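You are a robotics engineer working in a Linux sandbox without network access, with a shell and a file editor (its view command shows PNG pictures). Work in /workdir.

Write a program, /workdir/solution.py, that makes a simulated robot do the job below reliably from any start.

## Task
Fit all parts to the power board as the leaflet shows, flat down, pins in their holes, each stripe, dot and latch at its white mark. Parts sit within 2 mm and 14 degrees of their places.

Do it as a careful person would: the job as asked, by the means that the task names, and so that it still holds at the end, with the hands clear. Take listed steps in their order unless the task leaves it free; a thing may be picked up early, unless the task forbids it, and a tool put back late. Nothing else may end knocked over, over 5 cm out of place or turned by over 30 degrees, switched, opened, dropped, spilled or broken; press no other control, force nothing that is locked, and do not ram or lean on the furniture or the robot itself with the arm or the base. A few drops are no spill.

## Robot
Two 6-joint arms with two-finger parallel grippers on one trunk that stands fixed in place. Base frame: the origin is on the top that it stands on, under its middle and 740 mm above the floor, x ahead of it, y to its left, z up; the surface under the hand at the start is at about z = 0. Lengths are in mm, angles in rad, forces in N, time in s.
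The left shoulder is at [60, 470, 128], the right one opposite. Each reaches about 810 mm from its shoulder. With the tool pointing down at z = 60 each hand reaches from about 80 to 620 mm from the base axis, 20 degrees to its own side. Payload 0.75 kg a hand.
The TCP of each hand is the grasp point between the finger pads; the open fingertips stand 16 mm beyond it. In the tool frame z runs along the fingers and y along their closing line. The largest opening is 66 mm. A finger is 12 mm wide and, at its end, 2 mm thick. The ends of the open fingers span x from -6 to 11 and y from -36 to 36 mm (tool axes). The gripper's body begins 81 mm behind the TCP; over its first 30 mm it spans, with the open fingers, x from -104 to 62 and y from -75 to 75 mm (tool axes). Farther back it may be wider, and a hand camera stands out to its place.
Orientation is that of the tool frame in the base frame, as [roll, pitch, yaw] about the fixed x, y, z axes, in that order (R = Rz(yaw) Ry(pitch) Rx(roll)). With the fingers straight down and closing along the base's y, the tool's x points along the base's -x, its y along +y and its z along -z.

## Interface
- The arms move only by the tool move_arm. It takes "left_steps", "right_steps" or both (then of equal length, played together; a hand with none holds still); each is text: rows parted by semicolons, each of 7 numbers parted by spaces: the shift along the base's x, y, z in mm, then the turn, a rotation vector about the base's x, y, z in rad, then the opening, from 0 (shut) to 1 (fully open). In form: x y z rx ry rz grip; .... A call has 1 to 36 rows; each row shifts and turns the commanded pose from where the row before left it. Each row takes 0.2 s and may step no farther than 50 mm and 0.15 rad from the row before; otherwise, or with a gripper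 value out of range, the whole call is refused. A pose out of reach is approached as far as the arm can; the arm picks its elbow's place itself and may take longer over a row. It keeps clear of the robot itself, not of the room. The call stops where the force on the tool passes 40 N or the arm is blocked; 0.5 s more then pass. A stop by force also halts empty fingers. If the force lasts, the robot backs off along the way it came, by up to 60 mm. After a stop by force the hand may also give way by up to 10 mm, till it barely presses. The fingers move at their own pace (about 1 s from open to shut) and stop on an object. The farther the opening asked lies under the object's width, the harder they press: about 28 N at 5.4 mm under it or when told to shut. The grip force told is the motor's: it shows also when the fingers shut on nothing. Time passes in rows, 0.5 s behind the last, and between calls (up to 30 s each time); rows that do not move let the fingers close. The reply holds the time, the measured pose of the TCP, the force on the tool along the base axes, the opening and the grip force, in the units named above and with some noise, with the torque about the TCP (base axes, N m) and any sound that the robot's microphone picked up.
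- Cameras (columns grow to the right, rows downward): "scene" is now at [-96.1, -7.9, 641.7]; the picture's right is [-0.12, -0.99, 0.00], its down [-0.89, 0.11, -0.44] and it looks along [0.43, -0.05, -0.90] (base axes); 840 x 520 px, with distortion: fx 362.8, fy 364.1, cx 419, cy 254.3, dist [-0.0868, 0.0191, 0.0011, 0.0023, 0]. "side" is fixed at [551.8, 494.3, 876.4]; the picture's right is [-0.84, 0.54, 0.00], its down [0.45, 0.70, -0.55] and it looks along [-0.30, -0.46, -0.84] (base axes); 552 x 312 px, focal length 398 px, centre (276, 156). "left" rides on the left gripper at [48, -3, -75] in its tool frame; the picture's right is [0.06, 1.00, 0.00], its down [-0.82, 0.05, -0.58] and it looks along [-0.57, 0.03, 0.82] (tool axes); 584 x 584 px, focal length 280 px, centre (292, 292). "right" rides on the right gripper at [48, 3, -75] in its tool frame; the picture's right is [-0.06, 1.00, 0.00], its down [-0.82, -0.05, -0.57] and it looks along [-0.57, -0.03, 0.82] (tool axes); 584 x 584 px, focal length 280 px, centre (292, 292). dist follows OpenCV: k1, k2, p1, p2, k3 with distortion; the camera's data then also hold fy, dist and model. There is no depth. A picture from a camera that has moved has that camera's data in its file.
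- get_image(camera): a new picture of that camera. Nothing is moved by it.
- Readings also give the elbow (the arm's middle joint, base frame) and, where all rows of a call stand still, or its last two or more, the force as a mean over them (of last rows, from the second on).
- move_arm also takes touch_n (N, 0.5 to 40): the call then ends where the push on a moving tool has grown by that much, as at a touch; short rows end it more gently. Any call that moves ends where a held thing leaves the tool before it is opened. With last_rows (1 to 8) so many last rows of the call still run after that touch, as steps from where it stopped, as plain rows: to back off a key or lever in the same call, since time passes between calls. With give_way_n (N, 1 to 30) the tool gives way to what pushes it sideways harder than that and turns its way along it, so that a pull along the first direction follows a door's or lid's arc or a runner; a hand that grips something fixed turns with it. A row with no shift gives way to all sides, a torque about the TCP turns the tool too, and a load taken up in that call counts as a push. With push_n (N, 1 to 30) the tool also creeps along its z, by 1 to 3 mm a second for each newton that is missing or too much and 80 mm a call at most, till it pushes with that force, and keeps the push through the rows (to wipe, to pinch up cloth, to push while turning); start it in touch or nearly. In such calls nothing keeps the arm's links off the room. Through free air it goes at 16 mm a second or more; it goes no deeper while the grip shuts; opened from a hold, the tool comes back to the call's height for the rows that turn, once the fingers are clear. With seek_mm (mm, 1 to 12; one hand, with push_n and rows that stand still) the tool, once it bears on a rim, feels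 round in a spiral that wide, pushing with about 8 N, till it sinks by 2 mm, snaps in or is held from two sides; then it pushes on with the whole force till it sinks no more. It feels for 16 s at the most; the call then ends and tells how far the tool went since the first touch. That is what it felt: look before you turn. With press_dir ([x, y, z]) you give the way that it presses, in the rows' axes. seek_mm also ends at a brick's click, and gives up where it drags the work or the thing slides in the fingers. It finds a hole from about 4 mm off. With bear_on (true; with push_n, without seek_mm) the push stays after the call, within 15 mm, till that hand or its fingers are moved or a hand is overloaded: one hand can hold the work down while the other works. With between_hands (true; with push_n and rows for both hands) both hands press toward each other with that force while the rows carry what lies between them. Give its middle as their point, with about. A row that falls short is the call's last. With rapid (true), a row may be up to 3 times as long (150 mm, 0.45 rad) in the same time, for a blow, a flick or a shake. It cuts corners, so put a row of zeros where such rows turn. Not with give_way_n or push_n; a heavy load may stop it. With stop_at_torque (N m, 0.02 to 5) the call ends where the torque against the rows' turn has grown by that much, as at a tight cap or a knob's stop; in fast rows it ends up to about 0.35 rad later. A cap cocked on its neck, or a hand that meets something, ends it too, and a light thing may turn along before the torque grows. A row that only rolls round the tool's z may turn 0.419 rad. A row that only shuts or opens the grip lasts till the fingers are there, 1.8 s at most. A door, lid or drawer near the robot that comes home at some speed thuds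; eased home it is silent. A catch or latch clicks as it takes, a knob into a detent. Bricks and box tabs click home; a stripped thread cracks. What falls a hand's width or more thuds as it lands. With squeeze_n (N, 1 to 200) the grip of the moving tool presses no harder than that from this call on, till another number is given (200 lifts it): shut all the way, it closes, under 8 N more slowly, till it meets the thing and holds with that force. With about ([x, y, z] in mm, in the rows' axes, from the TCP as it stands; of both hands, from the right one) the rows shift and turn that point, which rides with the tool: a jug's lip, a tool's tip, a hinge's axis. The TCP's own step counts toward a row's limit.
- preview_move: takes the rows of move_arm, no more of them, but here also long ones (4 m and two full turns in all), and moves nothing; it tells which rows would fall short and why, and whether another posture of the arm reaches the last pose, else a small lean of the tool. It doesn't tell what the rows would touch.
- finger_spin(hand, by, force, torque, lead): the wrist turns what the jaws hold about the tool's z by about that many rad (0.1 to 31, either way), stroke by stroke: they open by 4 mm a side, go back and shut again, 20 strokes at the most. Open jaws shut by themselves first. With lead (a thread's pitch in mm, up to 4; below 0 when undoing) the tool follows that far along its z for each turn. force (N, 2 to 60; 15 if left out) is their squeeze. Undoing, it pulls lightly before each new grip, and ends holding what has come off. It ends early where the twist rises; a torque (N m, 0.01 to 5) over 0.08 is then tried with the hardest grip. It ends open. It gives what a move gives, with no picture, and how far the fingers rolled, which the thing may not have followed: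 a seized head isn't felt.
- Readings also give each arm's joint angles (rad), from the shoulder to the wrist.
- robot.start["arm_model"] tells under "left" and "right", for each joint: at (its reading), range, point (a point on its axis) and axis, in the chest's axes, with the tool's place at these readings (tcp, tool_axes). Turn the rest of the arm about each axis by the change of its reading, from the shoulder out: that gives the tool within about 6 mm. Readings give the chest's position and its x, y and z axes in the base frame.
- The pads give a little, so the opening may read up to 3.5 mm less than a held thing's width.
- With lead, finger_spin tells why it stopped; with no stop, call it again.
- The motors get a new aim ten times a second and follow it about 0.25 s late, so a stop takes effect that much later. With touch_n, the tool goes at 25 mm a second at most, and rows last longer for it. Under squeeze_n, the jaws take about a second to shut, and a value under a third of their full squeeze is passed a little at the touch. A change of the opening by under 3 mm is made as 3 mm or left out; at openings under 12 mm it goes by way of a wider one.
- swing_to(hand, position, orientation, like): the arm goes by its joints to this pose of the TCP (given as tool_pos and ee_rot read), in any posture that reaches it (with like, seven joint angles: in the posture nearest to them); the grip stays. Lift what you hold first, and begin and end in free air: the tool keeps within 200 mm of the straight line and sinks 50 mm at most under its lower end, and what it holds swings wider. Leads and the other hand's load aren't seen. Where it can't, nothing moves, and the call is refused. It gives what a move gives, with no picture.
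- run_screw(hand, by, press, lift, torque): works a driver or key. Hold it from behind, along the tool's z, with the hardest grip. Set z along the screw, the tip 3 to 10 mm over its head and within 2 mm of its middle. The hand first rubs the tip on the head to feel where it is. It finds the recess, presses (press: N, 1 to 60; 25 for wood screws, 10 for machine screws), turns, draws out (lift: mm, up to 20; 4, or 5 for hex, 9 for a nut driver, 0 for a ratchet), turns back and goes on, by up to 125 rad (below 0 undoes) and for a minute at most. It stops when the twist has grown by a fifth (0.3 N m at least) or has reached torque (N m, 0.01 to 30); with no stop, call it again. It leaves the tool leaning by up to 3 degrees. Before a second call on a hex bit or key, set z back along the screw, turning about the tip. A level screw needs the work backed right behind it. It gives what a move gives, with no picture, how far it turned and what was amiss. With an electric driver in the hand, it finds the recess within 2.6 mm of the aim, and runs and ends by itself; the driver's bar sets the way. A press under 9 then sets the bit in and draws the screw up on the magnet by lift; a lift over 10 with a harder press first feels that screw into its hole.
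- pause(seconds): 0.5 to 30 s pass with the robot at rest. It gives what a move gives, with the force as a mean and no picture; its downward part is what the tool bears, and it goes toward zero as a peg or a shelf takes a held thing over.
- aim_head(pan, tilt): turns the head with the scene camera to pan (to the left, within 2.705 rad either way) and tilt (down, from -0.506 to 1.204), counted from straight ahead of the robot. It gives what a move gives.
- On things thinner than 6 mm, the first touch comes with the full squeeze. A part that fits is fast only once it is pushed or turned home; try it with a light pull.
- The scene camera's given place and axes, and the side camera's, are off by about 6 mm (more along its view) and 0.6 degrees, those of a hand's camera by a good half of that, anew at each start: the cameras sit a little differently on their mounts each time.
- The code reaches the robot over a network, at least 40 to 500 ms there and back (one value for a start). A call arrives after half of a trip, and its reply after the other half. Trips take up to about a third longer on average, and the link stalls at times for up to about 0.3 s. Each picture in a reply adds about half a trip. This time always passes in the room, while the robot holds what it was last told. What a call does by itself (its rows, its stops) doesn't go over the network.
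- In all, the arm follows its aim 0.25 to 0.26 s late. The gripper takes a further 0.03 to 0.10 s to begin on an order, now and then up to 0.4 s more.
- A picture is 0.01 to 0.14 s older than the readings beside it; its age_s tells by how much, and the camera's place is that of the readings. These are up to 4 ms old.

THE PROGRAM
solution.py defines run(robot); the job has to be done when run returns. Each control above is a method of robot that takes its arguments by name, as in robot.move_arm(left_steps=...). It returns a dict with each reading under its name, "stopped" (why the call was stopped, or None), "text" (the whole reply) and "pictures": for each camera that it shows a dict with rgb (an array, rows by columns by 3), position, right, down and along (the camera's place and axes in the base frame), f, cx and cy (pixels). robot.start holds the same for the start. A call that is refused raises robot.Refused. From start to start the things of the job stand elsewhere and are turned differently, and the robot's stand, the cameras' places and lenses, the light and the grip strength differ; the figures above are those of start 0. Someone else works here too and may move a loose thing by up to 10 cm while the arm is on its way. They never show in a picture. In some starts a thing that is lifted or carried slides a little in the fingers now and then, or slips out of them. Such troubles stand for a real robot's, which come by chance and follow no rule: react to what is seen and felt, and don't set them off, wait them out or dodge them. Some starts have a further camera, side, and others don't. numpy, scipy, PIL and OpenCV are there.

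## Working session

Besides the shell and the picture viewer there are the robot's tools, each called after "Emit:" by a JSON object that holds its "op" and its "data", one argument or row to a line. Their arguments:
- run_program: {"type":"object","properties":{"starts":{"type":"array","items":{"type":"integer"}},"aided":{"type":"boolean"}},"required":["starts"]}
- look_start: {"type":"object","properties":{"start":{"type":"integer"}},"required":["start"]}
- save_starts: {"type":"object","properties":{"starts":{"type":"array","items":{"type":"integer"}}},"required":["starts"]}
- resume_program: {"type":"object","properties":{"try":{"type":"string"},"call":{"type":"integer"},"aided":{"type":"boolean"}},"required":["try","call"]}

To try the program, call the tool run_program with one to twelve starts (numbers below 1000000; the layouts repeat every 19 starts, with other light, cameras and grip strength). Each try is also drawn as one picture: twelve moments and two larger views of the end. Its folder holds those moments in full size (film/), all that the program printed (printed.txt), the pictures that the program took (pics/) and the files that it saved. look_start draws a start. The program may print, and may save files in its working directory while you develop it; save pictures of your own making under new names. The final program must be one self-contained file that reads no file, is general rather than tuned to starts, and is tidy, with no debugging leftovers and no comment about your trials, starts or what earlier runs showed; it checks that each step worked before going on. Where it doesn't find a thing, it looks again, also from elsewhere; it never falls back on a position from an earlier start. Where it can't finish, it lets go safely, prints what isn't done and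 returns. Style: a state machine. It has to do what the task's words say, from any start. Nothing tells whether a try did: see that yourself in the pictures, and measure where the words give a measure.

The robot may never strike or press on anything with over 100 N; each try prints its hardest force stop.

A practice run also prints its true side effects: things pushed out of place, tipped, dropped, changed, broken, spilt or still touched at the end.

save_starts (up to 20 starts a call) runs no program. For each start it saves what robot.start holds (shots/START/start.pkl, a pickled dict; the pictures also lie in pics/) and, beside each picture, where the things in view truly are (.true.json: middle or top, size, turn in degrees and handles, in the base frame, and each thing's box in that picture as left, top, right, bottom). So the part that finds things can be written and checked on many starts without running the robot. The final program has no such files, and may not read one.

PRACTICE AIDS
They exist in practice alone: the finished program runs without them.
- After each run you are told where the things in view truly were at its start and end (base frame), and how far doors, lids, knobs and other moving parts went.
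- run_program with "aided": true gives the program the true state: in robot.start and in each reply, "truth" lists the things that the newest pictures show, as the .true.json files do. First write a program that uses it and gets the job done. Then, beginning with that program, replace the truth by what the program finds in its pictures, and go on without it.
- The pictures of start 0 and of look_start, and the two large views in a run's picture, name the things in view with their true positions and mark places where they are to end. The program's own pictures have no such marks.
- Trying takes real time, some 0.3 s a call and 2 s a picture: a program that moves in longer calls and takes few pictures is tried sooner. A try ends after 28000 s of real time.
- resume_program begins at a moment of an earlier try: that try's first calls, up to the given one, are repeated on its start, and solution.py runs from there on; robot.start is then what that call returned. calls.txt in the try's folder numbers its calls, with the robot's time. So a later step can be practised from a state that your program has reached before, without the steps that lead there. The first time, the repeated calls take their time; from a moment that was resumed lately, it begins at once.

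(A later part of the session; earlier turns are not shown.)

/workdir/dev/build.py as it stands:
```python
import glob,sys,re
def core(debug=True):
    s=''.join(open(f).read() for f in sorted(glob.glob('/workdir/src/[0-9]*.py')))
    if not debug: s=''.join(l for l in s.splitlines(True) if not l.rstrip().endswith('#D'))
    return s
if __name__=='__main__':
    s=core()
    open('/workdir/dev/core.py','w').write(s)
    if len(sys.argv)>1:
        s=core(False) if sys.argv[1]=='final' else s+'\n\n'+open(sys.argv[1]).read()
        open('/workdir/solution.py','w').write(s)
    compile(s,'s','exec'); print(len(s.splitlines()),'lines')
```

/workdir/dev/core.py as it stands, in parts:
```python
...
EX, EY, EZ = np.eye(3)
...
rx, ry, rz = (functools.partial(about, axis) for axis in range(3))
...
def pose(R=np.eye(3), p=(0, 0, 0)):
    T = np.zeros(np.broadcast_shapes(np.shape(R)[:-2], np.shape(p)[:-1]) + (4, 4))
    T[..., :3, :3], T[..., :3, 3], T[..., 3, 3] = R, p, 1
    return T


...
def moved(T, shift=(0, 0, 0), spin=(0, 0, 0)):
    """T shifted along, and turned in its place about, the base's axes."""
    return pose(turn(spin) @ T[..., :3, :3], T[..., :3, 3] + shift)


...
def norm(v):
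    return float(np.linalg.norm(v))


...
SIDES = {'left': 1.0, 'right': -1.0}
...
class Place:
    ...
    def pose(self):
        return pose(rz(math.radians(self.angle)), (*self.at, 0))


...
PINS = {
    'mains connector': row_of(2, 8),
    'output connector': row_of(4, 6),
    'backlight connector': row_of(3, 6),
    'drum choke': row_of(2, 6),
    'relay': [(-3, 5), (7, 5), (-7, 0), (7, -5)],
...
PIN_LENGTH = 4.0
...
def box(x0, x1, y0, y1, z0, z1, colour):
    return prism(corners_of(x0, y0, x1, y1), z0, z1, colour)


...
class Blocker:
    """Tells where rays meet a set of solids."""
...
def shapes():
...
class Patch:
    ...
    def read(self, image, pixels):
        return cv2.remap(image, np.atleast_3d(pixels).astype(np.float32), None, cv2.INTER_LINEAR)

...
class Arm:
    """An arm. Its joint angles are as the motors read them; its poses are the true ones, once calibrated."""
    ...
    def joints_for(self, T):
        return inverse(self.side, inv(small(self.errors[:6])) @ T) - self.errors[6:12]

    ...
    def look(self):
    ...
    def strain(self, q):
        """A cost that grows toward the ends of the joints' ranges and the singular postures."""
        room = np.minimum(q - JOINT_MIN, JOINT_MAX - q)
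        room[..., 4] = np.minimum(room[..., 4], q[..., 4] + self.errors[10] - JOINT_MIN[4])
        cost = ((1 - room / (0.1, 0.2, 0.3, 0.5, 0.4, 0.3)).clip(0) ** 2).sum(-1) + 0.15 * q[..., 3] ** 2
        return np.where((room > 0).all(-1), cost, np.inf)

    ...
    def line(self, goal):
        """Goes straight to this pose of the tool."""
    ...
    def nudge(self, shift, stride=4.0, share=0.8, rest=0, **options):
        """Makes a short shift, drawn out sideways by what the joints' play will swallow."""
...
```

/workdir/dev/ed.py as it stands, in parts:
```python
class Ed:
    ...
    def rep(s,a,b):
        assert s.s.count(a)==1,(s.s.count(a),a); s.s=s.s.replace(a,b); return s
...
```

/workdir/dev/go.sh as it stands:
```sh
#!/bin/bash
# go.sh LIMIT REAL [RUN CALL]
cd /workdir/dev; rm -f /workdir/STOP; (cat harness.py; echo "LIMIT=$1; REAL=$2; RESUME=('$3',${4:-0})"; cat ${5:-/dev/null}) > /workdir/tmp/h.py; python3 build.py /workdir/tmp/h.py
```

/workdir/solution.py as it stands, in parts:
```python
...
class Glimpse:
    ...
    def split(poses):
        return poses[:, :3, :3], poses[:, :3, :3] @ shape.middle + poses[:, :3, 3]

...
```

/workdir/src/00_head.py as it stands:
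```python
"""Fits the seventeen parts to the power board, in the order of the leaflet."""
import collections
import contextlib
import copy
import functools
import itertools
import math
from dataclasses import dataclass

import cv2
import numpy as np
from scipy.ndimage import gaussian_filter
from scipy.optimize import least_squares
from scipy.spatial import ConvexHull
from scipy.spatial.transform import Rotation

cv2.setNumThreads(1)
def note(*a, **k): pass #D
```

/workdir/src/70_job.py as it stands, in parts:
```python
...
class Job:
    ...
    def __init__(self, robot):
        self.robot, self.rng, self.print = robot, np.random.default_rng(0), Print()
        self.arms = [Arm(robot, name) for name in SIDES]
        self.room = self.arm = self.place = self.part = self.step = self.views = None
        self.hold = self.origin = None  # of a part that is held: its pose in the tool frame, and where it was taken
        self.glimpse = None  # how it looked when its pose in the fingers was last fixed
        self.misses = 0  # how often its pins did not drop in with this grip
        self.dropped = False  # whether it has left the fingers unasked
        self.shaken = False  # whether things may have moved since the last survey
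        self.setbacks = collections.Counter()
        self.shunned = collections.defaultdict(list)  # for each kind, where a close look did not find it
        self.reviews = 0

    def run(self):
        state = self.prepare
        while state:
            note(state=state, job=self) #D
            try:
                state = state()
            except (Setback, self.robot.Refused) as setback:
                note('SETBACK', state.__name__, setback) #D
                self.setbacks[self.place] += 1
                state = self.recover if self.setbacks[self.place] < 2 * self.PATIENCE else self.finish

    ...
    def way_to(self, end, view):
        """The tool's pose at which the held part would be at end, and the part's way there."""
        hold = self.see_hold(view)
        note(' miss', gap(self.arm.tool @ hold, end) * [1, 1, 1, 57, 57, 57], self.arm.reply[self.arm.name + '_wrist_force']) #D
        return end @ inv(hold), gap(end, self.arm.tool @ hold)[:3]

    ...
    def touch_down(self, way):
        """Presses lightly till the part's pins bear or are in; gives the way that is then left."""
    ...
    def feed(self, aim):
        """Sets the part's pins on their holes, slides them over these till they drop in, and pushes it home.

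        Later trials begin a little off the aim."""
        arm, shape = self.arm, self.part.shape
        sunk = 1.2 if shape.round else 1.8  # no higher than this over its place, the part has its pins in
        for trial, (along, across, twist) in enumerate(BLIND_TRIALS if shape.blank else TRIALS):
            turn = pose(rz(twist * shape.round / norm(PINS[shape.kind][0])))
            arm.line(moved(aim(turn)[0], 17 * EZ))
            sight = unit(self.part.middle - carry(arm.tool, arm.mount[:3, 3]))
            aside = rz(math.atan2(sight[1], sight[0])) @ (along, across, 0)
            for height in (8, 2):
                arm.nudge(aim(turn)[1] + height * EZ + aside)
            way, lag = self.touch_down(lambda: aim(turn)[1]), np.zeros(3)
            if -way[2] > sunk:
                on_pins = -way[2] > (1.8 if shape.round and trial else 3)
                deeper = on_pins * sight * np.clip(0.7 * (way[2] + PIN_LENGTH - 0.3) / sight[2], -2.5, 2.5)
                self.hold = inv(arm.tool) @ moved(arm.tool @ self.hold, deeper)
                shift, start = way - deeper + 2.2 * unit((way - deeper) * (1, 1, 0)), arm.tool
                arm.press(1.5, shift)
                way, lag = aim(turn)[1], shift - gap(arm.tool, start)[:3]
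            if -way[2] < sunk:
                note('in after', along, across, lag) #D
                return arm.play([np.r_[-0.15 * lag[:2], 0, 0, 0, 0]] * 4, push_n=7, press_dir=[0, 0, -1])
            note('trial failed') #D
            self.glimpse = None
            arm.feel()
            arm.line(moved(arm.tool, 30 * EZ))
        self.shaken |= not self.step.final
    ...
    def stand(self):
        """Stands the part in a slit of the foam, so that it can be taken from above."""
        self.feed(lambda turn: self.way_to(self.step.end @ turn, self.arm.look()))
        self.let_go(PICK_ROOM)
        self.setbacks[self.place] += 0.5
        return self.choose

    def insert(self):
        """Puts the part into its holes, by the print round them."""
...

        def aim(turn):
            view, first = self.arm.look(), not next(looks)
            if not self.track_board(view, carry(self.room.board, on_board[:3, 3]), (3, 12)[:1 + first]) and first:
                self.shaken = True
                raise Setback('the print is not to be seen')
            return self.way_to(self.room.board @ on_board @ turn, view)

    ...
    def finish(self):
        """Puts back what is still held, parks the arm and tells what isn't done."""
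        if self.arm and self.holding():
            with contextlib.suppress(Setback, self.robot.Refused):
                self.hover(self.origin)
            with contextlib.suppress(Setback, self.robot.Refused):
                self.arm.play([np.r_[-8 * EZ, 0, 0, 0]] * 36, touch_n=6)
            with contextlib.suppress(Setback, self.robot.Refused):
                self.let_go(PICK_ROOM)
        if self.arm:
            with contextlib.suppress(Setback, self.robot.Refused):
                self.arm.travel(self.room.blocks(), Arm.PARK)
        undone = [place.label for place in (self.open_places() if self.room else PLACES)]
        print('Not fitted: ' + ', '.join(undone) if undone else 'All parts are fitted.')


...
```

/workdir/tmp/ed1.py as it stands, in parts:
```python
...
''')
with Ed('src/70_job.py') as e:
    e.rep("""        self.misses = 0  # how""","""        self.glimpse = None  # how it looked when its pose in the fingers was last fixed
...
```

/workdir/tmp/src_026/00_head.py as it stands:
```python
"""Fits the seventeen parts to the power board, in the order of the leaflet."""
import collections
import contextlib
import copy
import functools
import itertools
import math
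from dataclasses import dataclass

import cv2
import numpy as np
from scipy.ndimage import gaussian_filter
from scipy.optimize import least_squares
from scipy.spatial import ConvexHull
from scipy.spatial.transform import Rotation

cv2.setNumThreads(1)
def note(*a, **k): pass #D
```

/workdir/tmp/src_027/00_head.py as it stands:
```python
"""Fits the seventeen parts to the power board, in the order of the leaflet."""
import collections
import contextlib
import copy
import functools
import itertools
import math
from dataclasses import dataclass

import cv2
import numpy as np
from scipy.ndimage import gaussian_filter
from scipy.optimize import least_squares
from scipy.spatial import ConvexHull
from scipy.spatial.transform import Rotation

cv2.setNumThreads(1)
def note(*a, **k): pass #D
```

```bash
cd /workdir; cat src/30_parts.py; cut -c1-170 src/35_colours.py
```

```text
# ---------------------------------------------------------------- the parts' shapes

PIN_LENGTH = 4.0


@dataclass
class Solid:
    """A convex solid between two rings of corners, with the colours of its sides and ends."""
    low: np.ndarray
    high: np.ndarray
    sides: list
    ends: tuple
    smooth: bool = False

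    def faces(self):
        """Corners, outward normal and colour of each side, then of the two ends."""
        middle = (self.low + self.high).mean(0) / 2
        rings = [np.array([self.low[k - 1], self.low[k], self.high[k], self.high[k - 1]])
                 for k in range(len(self.low))] + [self.low, self.high]
        for ring, colour in zip(rings, [*self.sides, *self.ends]):
            normal = unit(np.cross(ring[1] - ring[0], ring[2] - ring[1]))
            yield ring, normal * np.sign(normal @ (ring[0] - middle)), colour


def prism(outline, low, high, colour, axis=2, ends=None, smooth=False):
    rings = [np.insert(np.array(outline, float), axis, level, axis=1) for level in (low, high)]
    sides = [colour] * len(outline) if isinstance(colour, str) else colour
    return Solid(*rings, sides, ends or (sides[0], sides[0]), smooth)


def box(x0, x1, y0, y1, z0, z1, colour):
    return prism(corners_of(x0, y0, x1, y1), z0, z1, colour)


def drum(centre, radius, low, high, colour, axis=2, ends=None, count=24):
    angles = (np.arange(count) + 0.5) * 2 * np.pi / count
    outline = np.add(centre, radius * (1 + 3 / count ** 2) * np.c_[np.cos(angles), np.sin(angles)])
    return prism(outline, low, high, colour, axis, ends, smooth=True)


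class Blocker:
    """Tells where rays meet a set of solids."""

    def __init__(self, solids):
        faces = [list(solid.faces()) for solid in solids]
        self.normals = np.array([n for group in faces for _, n, _ in group], np.float32)
        self.levels = np.array([n @ ring[0] for group in faces for ring, n, _ in group], np.float32)
        self.firsts = np.cumsum([0] + [len(group) for group in faces[:-1]])

    def entries(self, origins, directions):
        """How far along each ray it enters a solid first; infinite where it meets none."""
        room = self.levels - origins.astype(np.float32) @ self.normals.T
        rate = directions.astype(np.float32) @ self.normals.T + np.float32(1e-9)
        reach = room / rate
        enter = np.maximum.reduceat(np.where(rate < 0, reach, 0), self.firsts, axis=1).clip(0)
        leave = np.minimum.reduceat(np.where(rate > 0, reach, np.inf), self.firsts, axis=1)
        return np.where(enter < leave, enter, np.inf).min(1)

    def inside(self, points, skin=0.0):
        """For each point and solid, whether the point lies in the solid."""
        return np.maximum.reduceat(points @ self.normals.T - self.levels, self.firsts, axis=1) < skin


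def spread_directions(count):
    k = np.arange(count) + 0.5
    z, angle = 1 - 2 * k / count, k * 2.399963
    return np.c_[np.sqrt(1 - z * z) * np.cos(angle), np.sqrt(1 - z * z) * np.sin(angle), z]


def even_pick(weights, count):
    total = np.cumsum(weights)
    return np.searchsorted(total, (np.arange(count) * 0.618034 + 0.3) % 1 * total[-1])


class Shape:
    """A kind of part, with its pins down from z = 0, as samples of its faces, edges and pins."""
    DIRECTIONS = spread_directions(150)

    def __init__(self, kind, solids, half, is_round=False, two_way=False, mark=(0, 0, 0, 0),
                 sides=(EX, -EX, EY, -EY), poor=1.7, sleeve=()):
        self.kind, self.round, self.two_way, self.mark = kind, is_round, two_way, mark
        self.sides, self.poor = sides, poor  # that it lies well on; the quality under which a fit is doubted
        self.sleeve = sleeve  # a capacitor's colour and that of its stripe
        self.low, self.high = np.array(half[0], float), np.array(half[1], float)
        self.middle, self.size = (self.low + self.high) / 2, self.high - self.low
        self.radius = norm(self.size) / 2 + 1
        self.blank = is_round and two_way  # nothing but its pins tells its turn about its axis
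        self.stands = np.ptp(PINS[kind], axis=0).min() >= 10  # on its own pins
        self.blocker = Blocker(solids)
        self.pins = np.array([(x, y, z) for x, y in PINS[kind] for z in (-1.0, -1.8, -2.6, -3.2)])
        tips = [(x, y, -PIN_LENGTH) for x, y in PINS[kind]]
        self.hull = np.vstack([ring for solid in solids for ring in (solid.low, solid.high)] + [tips])
        self.hull = self.hull[ConvexHull(self.hull).vertices]
        self.bulk = Blocker(solids + [box(x - 0.6, x + 0.6, y - 0.6, y + 0.6, -PIN_LENGTH, 0, 'metal')
                                      for x, y in PINS[kind]])
        self.sample_faces(solids, max(1.0, self.radius / 16))
        self.sample_edges(solids, max(1.0, self.radius / 16))
        self.few = even_pick(self.areas, 200)
        self.sketches = [np.array(column) for column in zip(*map(self.sketch, self.DIRECTIONS))]

    def sample_faces(self, solids, pitch):
        samples = []
        for ring, normal, colour in (face for solid in solids for face in solid.faces()):
            u = unit(ring[1] - ring[0])
            axes = np.array([u, np.cross(normal, u)])
            flat = ((ring - ring[0]) @ axes.T).astype(np.float32)
            low, span = flat.min(0), np.ptp(flat, axis=0)
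            if span.min() < 0.3:
                continue
            counts = np.maximum(1, np.round(span / pitch)).astype(int)
            for cell in np.ndindex(*counts):
                at = low + (np.array(cell) + 0.5) * span / counts
                if len(ring) == 4 or cv2.pointPolygonTest(flat, tuple(at), False) > 0:
                    samples.append((ring[0] + at @ axes, normal, np.prod(span / counts), colour))
        dots, normals, areas, colours = (np.array(column) for column in zip(*samples))
        free = ~self.blocker.inside(dots + 0.05 * normals).any(1)
        self.dots, self.normals, self.areas = dots[free], normals[free], areas[free]
        self.areas *= np.where(colours[free] == 'white', self.stress(self.dots), 1)
        self.colours, self.paint = np.unique(colours[free], return_inverse=True)

    def sample_edges(self, solids, pitch):
        samples = []
        for number, solid in enumerate(solids):
            faces, count = list(solid.faces()), len(solid.low)
            thin = norm(solid.high[0] - solid.low[0]) < 0.3
            for k in range(count):
                lines = [(solid.high[k - 1], solid.high[k], faces[k], faces[-1], False)]
                if not thin:
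                    after = faces[(k + 1) % count]
                    lines += [(solid.low[k - 1], solid.low[k], faces[k], faces[-2], False),
                              (solid.low[k], solid.high[k], faces[k], after,
                               solid.smooth and faces[k][2] == after[2])]
                for a, b, one, other, soft in lines:
                    steps = max(1, round(norm(b - a) / pitch))
                    samples += [(a + (b - a) * (t + 0.5) / steps, (b - a) / steps, one[1], other[1], soft,
                                 one[2] != other[2] or thin, number) for t in range(steps)]
        *columns, owner = (np.array(column) for column in zip(*samples))
        colours = np.array([solid.sides[0] for solid in solids])
        met = self.blocker.inside(columns[0], 0.02) & (owner[:, None] != np.arange(len(solids)))
        seam = (met & (colours[owner, None] == colours)).any(1) & ~columns[5]
        self.edges, self.along, self.one, self.other, self.soft, self.painted = (c[~seam] for c in columns)

    def stress(self, points):
        """A weight that favours the small mark which tells the part's way round."""
        return 1 + 2.0 * (np.linalg.norm(points - self.mark[:3], axis=1) < self.mark[3])

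    def seen(self, points, normals, eye):
        """How squarely each point faces the eye; 0 where it is hidden."""
        toward = eye - points
        toward /= np.linalg.norm(toward, axis=1, keepdims=True)
        facing = (toward * normals).sum(1).clip(0)
        front = facing > 0
        facing[front] *= np.isinf(self.blocker.entries(points[front] + 0.15 * normals[front], toward[front]))
        return facing

    def lines(self, eye):
        """The edge and pin samples that show from the eye: places, directions, weights, which are pins."""
        toward = eye - self.edges
        toward /= np.linalg.norm(toward, axis=1, keepdims=True)
        a, b = (toward * self.one).sum(1) > 0, (toward * self.other).sum(1) > 0
        index = np.flatnonzero((a != b) | (a & ~self.soft))
        lifted = self.edges + 0.12 * (a[:, None] * self.one + b[:, None] * self.other) + 0.2 * toward
        index = index[np.isinf(self.blocker.entries(lifted[index], toward[index]))]
        pins = self.pins[np.isinf(self.blocker.entries(self.pins, eye - self.pins))]
        weight = np.r_[(np.where((a != b) | self.painted, 1, 0.4) * self.stress(self.edges))[index],
                       np.full(len(pins), 3.0)]
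        return (np.vstack([self.edges[index], pins]), np.vstack([self.along[index], np.tile(EZ, (len(pins), 1))]),
                weight, np.arange(len(weight)) >= len(index))

    def sketch(self, direction):
        """A few samples that stand for the part's look from a direction."""
        normals, eye = self.normals[self.few], 1e4 * direction
        free = (self.seen(self.dots[self.few], normals, eye) > 0) | (normals @ direction <= 0)
        points, along, weight, _ = self.lines(eye)
        weight = weight * np.linalg.norm(np.cross(along, direction), axis=1)
        some = even_pick(weight, 80)
        return (free, points[some].T.astype(np.float32), along[some].T.astype(np.float32),
                weight.sum() / len(some))

    def look_alikes(self):
        """Turns about its middle that leave its outline much the same."""
        if self.round:
            turns = [rx(flip) @ rz(spin) for flip in (0, np.pi) for spin in np.arange(12) * np.pi / 6]
        else:
            turns = [R for R in np.round(Rotation.create_group('O').as_matrix())
                     if np.abs(np.abs(R) @ self.size / self.size - 1).max() < 0.45]
        return [pose(R, self.middle - R @ self.middle) for R in turns]


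def connector(kind, length, colour):
    x = length / 2
    solids = [box(0.05 - x, x - 0.05, -4.95, 4.95, 0.5, 12.9, colour), box(-2.9, 2.9, 4.95, 7, 6.3, 12.5, colour),
              box(1.25 - x, x - 1.25, -3.75, 3.75, 12.9, 13, 'dark ' + colour)]
    return Shape(kind, solids, ((-x, -5, 0), (x, 5, 13.5)), mark=(0, 7, 9.4, 3.6), sides=[-EY], poor=2.5)


def capacitor(kind, radius, height, colour, stripe):
    sleeve = [stripe if abs(k - 12) <= 2 else colour for k in range(24)]
    body = drum((0, 0), radius - 0.2, 0.6, height - 0.6, sleeve, ends=('black', colour))
    rim = body.high[9:15, :2]
    solids = [body, drum((0, 0), 0.72 * radius, height - 0.15, height, 'metal'),
              prism([*rim, 0.74 * rim[-1], 0.74 * rim[0]], height - 0.6, height - 0.5, stripe)]
    return Shape(kind, solids, ((-radius, -radius, 0), (radius, radius, height)), is_round=True,
                 sleeve=(colour, stripe))


def transformer(kind, size, colour):
    x, y, z = size[0] / 2, size[1] / 2, size[2]
    half = [(0.65 * x, 4.8), (0.65 * x, z - 1.8), (0.65 * x - 1.4, z - 0.4)]
    dot = (-0.33 * x, -0.445 * y)
    solids = [box(-0.84 * x, 0.84 * x, 0.1 - y, y - 0.1, 0, 3.2, 'black'),
              prism(half + [(-a, b) for a, b in half[::-1]], 2.6 - y, y - 2.6, colour, axis=1),
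              box(0.1 - x, x - 0.1, -0.41 * y, 0.41 * y, 3.2, 0.83 * z, 'ferrite'),
              box(-x, x, -0.29 * y, 0.29 * y, 3.2, 0.83 * z + 0.1, colour),
              drum(dot, 1.95, z - 0.3, z - 0.2, 'white', count=10)]
    solids += [box(-0.84 * x, 0.84 * x, level - 0.85, level + 0.85, 3.2, 0.67 * z, 'black')
               for level in (0.95 - y, y - 0.95)]
    return Shape(kind, solids, ((-x, -y, 0), (x, y, z)), mark=(*dot, z, 2.3), sides=[EY, -EY], poor=2.2)


@functools.cache
def shapes():
    choke = [box(-10.9, 10.9, -8.4, 8.4, 0, 3.4, 'black'), box(-10.9, 10.9, -1.9, 1.9, 19.4, 21.6, 'ferrite')]
    choke += [box(x - 0.55, x + 0.55, -8.2, 8.2, 3.4, 20, 'black') for x in (-8.5, 0, 8.5)]
    choke += [box(x - 0.9, x + 0.9, -1.9, 1.9, 3.4, 19.4, 'ferrite') for x in (-10, 10)]
    choke += [drum((0, 12), 7.35, x, x + 7.4, 'copper', axis=0, count=12) for x in (-7.95, 0.55)]
    sink = [box(-17, 17, -3.5, -0.2, 0, 32.3, 'aluminium'), box(-7.7, 7.7, -8.3, -3.5, 3.3, 24, 'black'),
            drum((0, 19), 2.8, -8.3, -9.6, 'metal', axis=1, count=10)]
    sink += [box(x - 0.8, x + 0.8, -0.2, 8.6, 0, 32.3, 'aluminium') for x in np.linspace(-16.2, 16.2, 7)]
    relay = [box(-9.3, 9.3, -7.8, 7.8, 0.2, 15.8, 'blue'), box(-9.1, -5.8, -6.3, 6.3, 15.8, 15.9, 'white')]
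    kinds = [
        connector('mains connector', 16, 'cream'),
        connector('output connector', 26, 'green'),
        connector('backlight connector', 20, 'red'),
        Shape('drum choke', [drum((0, 0), 6.1, 0.3, 15.8, 'black')], ((-6.5, -6.5, 0), (6.5, 6.5, 16)),
              is_round=True, two_way=True, poor=1.2),
        Shape('relay', relay, ((-9.5, -8, 0), (9.5, 8, 16)), poor=2.0),
        Shape('line choke', choke, ((-11, -8.5, 0), (11, 8.5, 22)), two_way=True, sides=[EY, -EY], poor=2.4),
        Shape('film capacitor', [box(-12.9, 12.9, -5.4, 5.4, 0.2, 19.6, 'yellow')],
              ((-13, -5.5, 0), (13, 5.5, 20)), two_way=True, sides=[EY, -EY]),
        transformer('large transformer', (32, 30, 26), 'amber'),
        transformer('small transformer', (20, 20, 18), 'teal'),
        capacitor('small capacitor', 6.5, 21, 'leaf', 'gold'),
        capacitor('bulk capacitor', 12.5, 35.9, 'brown', 'grey'),
        Shape('heat sink', sink, ((-17, -3.5, 0), (17, 8.5, 32.3)), sides=[EY], poor=1.1),
    ]
    return {shape.kind: shape for shape in kinds}


# ---------------------------------------------------------------- colours

BOARD_BROWN = np.array([165.0, 122.0, 68.0])
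# A surface's usual RGB in a picture balanced on the board's brown.
PALETTE = {
    'cream': (192, 173, 144), 'dark cream': (70, 62, 50), 'green': (42, 100, 47), 'dark green': (8, 30, 7),
    'red': (150, 42, 29), 'dark red': (50, 6, 2), 'black': (30, 26, 23), 'ferrite': (42, 37, 33),
    'blue': (31, 63, 118), 'white': (206, 190, 170), 'yellow': (182, 139, 15), 'amber': (165, 119, 17),
    'copper': (80, 26, 4), 'teal': (41, 99, 88), 'leaf': (30, 64, 34), 'gold': (135, 108, 46),
    'brown': (60, 35, 24), 'grey': (150, 135, 120), 'metal': (150, 138, 126), 'aluminium': (140, 128, 119),
    'table': (71, 94, 72), 'mat': (74, 93, 117), 'foam': (170, 113, 108), 'paper': (190, 174, 150),
    'board': (165, 122, 68), 'cloth': (180, 92, 40),
}
MIRRORS = ('metal', 'aluminium')
TONE_BINS, TONE_STEP, TONE_LOW = (20, 56, 56), np.array([0.16, 0.06, 0.06]), np.array([2.7, -1.5, -2.0])


def tones(rgb):
    """Logarithms of the brightness, of red over green and of blue over green."""
    logs = np.log(np.asarray(rgb, np.float32) + 12)
    return np.stack([logs.mean(-1), logs[..., 0] - logs[..., 1], logs[..., 2] - logs[..., 1]], -1)


def tone_bins(rgb):
    cells = np.clip(((tones(rgb) - TONE_LOW) / TONE_STEP).astype(int), 0, np.array(TONE_BINS) - 1)
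    return np.ravel_multi_index(np.moveaxis(cells, -1, 0), TONE_BINS)


def tone_shares(rgb, blur=(0.7, 0.6, 0.6)):
    counts = np.bincount(tone_bins(rgb).ravel(), minlength=np.prod(TONE_BINS)).astype(np.float32)
    return gaussian_filter(counts.reshape(TONE_BINS), blur).ravel() / max(1, counts.sum())


@functools.cache
def likelihood(colour):
    """How often a surface shows each tone, under shade, gloss, noise and an unsure balance."""
    rng, count = np.random.default_rng(0), 60000
    dark, tint = (0.55, 0.065) if colour in MIRRORS else (0.33, 0.04)
    light = np.exp(rng.normal(0, 0.2, (count, 1)) + dark * (0.7 - rng.exponential(1, (count, 1))))
    light[:count // 4] *= 2 if colour in MIRRORS else 1
    shade = light * np.exp(rng.normal(0, tint, (count, 3))) * PALETTE[colour]
    gloss = light * rng.lognormal(2.9, 0.95, (count, 1)) * [1.08, 1, 0.9]
    shown = (shade ** 2.2 + gloss ** 2.2) ** (1 / 2.2) + rng.normal(0, 2, (count, 3))
    return tone_shares(np.clip(shown, 0, 255 * np.exp(rng.normal(0, 0.1, (count, 1)))))


def shows(view, colour, rivals):
    """The pixels that are more likely of this colour than of any of its rivals."""
    likelier = likelihood(colour) > sum(likelihood(rival) for rival in rivals if rival != colour)
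    return likelier[tone_bins(view.rgb * view.gain)]


@functools.cache
def backdrop():
    """How often each tone shows on anything else."""
    return sum(share * likelihood(colour) for colour, share in
               dict(table=0.27, mat=0.27, foam=0.27, paper=0.1, black=0.09).items())
```

```bash
cd /workdir; python3 - <<'E'
import sys; sys.path.insert(0,'dev')
from ed import Ed
with Ed('src/70_job.py') as e:
    e.rep("""        self.arms = [Arm(robot, name) for name in SIDES]
""","""        self.faults = (Setback, robot.Refused, ValueError, cv2.error)  # the last two come of a fit that makes no sense
        self.arms = [Arm(robot, name) for name in SIDES]
""")
    e.rep("except (Setback, self.robot.Refused) as setback:\n                note('SETBACK', state.__name__, setback) #D\n",
          "except self.faults:\n                note('SETBACK', state.__name__, *why()) #D\n")
    e.rep("""            turn = pose(rz(twist * shape.round / norm(PINS[shape.kind][0])))
            arm.line(moved(aim(turn)[0], 17 * EZ))
""","""            spin = pose(rz(twist * shape.round / norm(PINS[shape.kind][0])))
            above = moved(aim(spin)[0], 17 * EZ)
            if twist and arm.strain(arm.joints_for(above)) == np.inf:
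                continue
            arm.line(above)
""")
    e.rep("arm.nudge(aim(turn)[1] + height * EZ + aside)","arm.nudge(aim(spin)[1] + height * EZ + aside)")
    e.rep("self.touch_down(lambda: aim(turn)[1])","self.touch_down(lambda: aim(spin)[1])")
    e.rep("way, lag = aim(turn)[1], shift","way, lag = aim(spin)[1], shift")
    e.rep("self.feed(lambda turn: self.way_to(self.step.end @ turn, self.arm.look()))","self.feed(lambda spin: self.way_to(self.step.end @ spin, self.arm.look()))")
    e.rep("def aim(turn):","def aim(spin):")
    e.rep("self.room.board @ on_board @ turn, view","self.room.board @ on_board @ spin, view")
s=open('src/70_job.py').read().replace("contextlib.suppress(Setback, self.robot.Refused)","contextlib.suppress(*self.faults)")
open('src/70_job.py','w').write(s)
s=open('src/00_head.py').read()
s+="def why(): import sys, traceback; e = sys.exc_info()[1]; return [e] + ['CRASH ' + traceback.format_exc()] * isinstance(e, (ValueError, cv2.error)) #D\n"
open('src/00_head.py','w').write(s)
E
cd dev; python3 build.py; grep -n "turn" ../src/70_job.py | grep -v return | cut -c1-160; cat sb.sh; cat lg.sh; grep -rn "Refused" /workdir/runs/02[5-7]*/out.txt | head -3; grep -h SETBACK /workdir/runs/027*/out.txt | cut -d' ' -f3- | cut -c1-70 | sort | uniq -c | sort -rn
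```

```text
2625 lines
268:                 seen.middle, 'moved', seen.middle - part.middle, '%.0f' % np.degrees(turned_by(shape, seen.pose, part.pose)), 's %.1f' % seen.sharpness, fi
279:            seen.pose = pose(turn_onto(EZ, seen.pose[:3, 2]) @ slit.pose[:3, :3], seen.pose[:3, 3])
395:        """As see_hold, and turns a round part about its axis if its stripe or its pins plainly tell so."""
536:            reversed_ = free.pose[2, 2] > 0.9 and not shape.blank and turned_by(shape, free.pose, seat) > 0.6
582:        """Looks at all fitted parts once more, and gives the places that are still open another turn."""
621:    R = turn_onto(hold[:3, :3] @ normal, EY) @ hold[:3, :3]
#!/bin/bash
for d in /workdir/runs/$1_start${2:-*}; do echo "$(basename $d) $(grep ' == ' $d/out.txt | tail -1 | cut -d' ' -f1,3-)"; awk '/ == /{pl=$4} /SETBACK|CRASH/{$2=""; gsub(/; the commanded.*/,""); printf "%s[%s]; ",substr($0,1,70),pl} / == (shun|review)/{printf "%s %s[%s]; ",$1,$3,pl} END{print ""}' $d/out.txt | sed -E 's/ +/ /g; s/the pins did not drop in/nodrop/g; s/it does not sit right/nosit/g'; done
#!/bin/bash
# lg.sh RUN FROM TO
awk -v a=$2 -v b=$3 '$1>=a && $1<=b' /workdir/runs/$1/out.txt | grep -v -E " (lifted|opened) " | sed -E 's/ +/ /g; s/\[ /[/g; s/np.float64//g; s/array//g; s/ cpu=.*//' | awk '/ hold /{h=$4; next} / slip\? /{h=h">"$4; next} / board /{b=$3; next} / miss /{print $0, "q",h,b; b=""; next} / == /{printf "%s%s ",$3,($3=="examine"?" "$4:""); next} {print}' | cut -c1-170
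     12 insert the pins did not drop in
      9 stand the pins did not drop in
      4 stand no straight way
      2 lift stopped in row 5 (left hand): the held thing left the tool; the c
      2 grasp it is not where it was
      1 stand the arm fell short
      1 stand stopped in row 5 (right hand): the held thing left the tool; the
      1 set_down the arm fell short
      1 recover stopped in row 1 (left hand): the held thing left the tool; th
      1 lift stopped in row 4 (left hand): the held thing left the tool; the c
      1 grasp the fingers may have caught the rag
      1 draw_out it slipped out
```

```bash
cd /workdir/dev; python3 build.py final; grep -n -E "note|#D|why\(|links\b.*=.*links" ../solution.py | head; python3 - <<'E'
import ast,sys
src=open('/workdir/solution.py').read()
t=ast.parse(src)
names={n.id for n in ast.walk(t) if isinstance(n,ast.Name) and isinstance(n.ctx,ast.Load)}|{n.attr for n in ast.walk(t) if isinstance(n,ast.Attribute) and isinstance(n.ctx,ast.Load)}
defs=[n.name for n in ast.walk(t) if isinstance(n,(ast.FunctionDef,ast.ClassDef))]+[n.id for n in ast.walk(t) if isinstance(n,ast.Name) and isinstance(n.ctx,ast.Store)]+[n.attr for n in ast.walk(t) if isinstance(n,ast.Attribute) and isinstance(n.ctx,ast.Store)]
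print('unused',sorted(set(defs)-names))
import builtins
args={a.arg for n in ast.walk(t) if isinstance(n,ast.arguments) for a in n.args+n.kwonlyargs+[x for x in (n.vararg,n.kwarg) if x]}
imps={(a.asname or a.name).split('.')[0] for n in ast.walk(t) if isinstance(n,(ast.Import,ast.ImportFrom)) for a in n.names}
print('undefined',sorted({n.id for n in ast.walk(t) if isinstance(n,ast.Name) and isinstance(n.ctx,ast.Load)}-set(defs)-args-imps-set(dir(builtins))))
print('unused imports',imps-names)
print('long lines',[(i+1,len(l)) for i,l in enumerate(src.splitlines()) if len(l)>122])
E
bash go.sh 99 9000; cp -r ../src ../tmp/src_028; df -h /workdir | tail -1
```

```text
2592 lines
unused ['_', '__init__', '__post_init__', 'bulk']
undefined []
unused imports set()
long lines [(915, 124), (1095, 127), (1610, 124), (1656, 123), (1721, 123), (1981, 124), (2081, 123), (2168, 127)]
2680 lines
/dev/vda        252G   16G   66G  20% /
```

```bash
cd /workdir; python3 - <<'E'
import sys; sys.path.insert(0,'dev')
from ed import Ed
with Ed('src/30_parts.py') as e:
    e.rep("""        self.bulk = Blocker(solids + [box(x - 0.6, x + 0.6, y - 0.6, y + 0.6, -PIN_LENGTH, 0, 'metal')
                                      for x, y in PINS[kind]])
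""","")
E
grep -n "\.bulk" src/*.py; cd dev; bash go.sh 99 9000; rm -rf ../tmp/src_028; cp -r ../src ../tmp/src_028; export PYTHONPATH=.:../tmp:$PYTHONPATH; python3 -c "
import core; print(list(core.shapes())[:2])"; tail -3 ../solution.py | cut -c1-200
```

```text
2678 lines
['mains connector', 'output connector']
    except Exception: note('CRASH',traceback.format_exc()); print(traceback.format_exc()[-600:])
    print('fitted',sum(bool(p.place) for p in job.room.parts),'setbacks',sum(job.setbacks.values()),'cpu %.0f'%time.process_time(),'rss %.0f'%(__import__('resource').getrusage(0).ru_maxrss/1024))
LIMIT=99; REAL=9000; RESUME=('',0)
```

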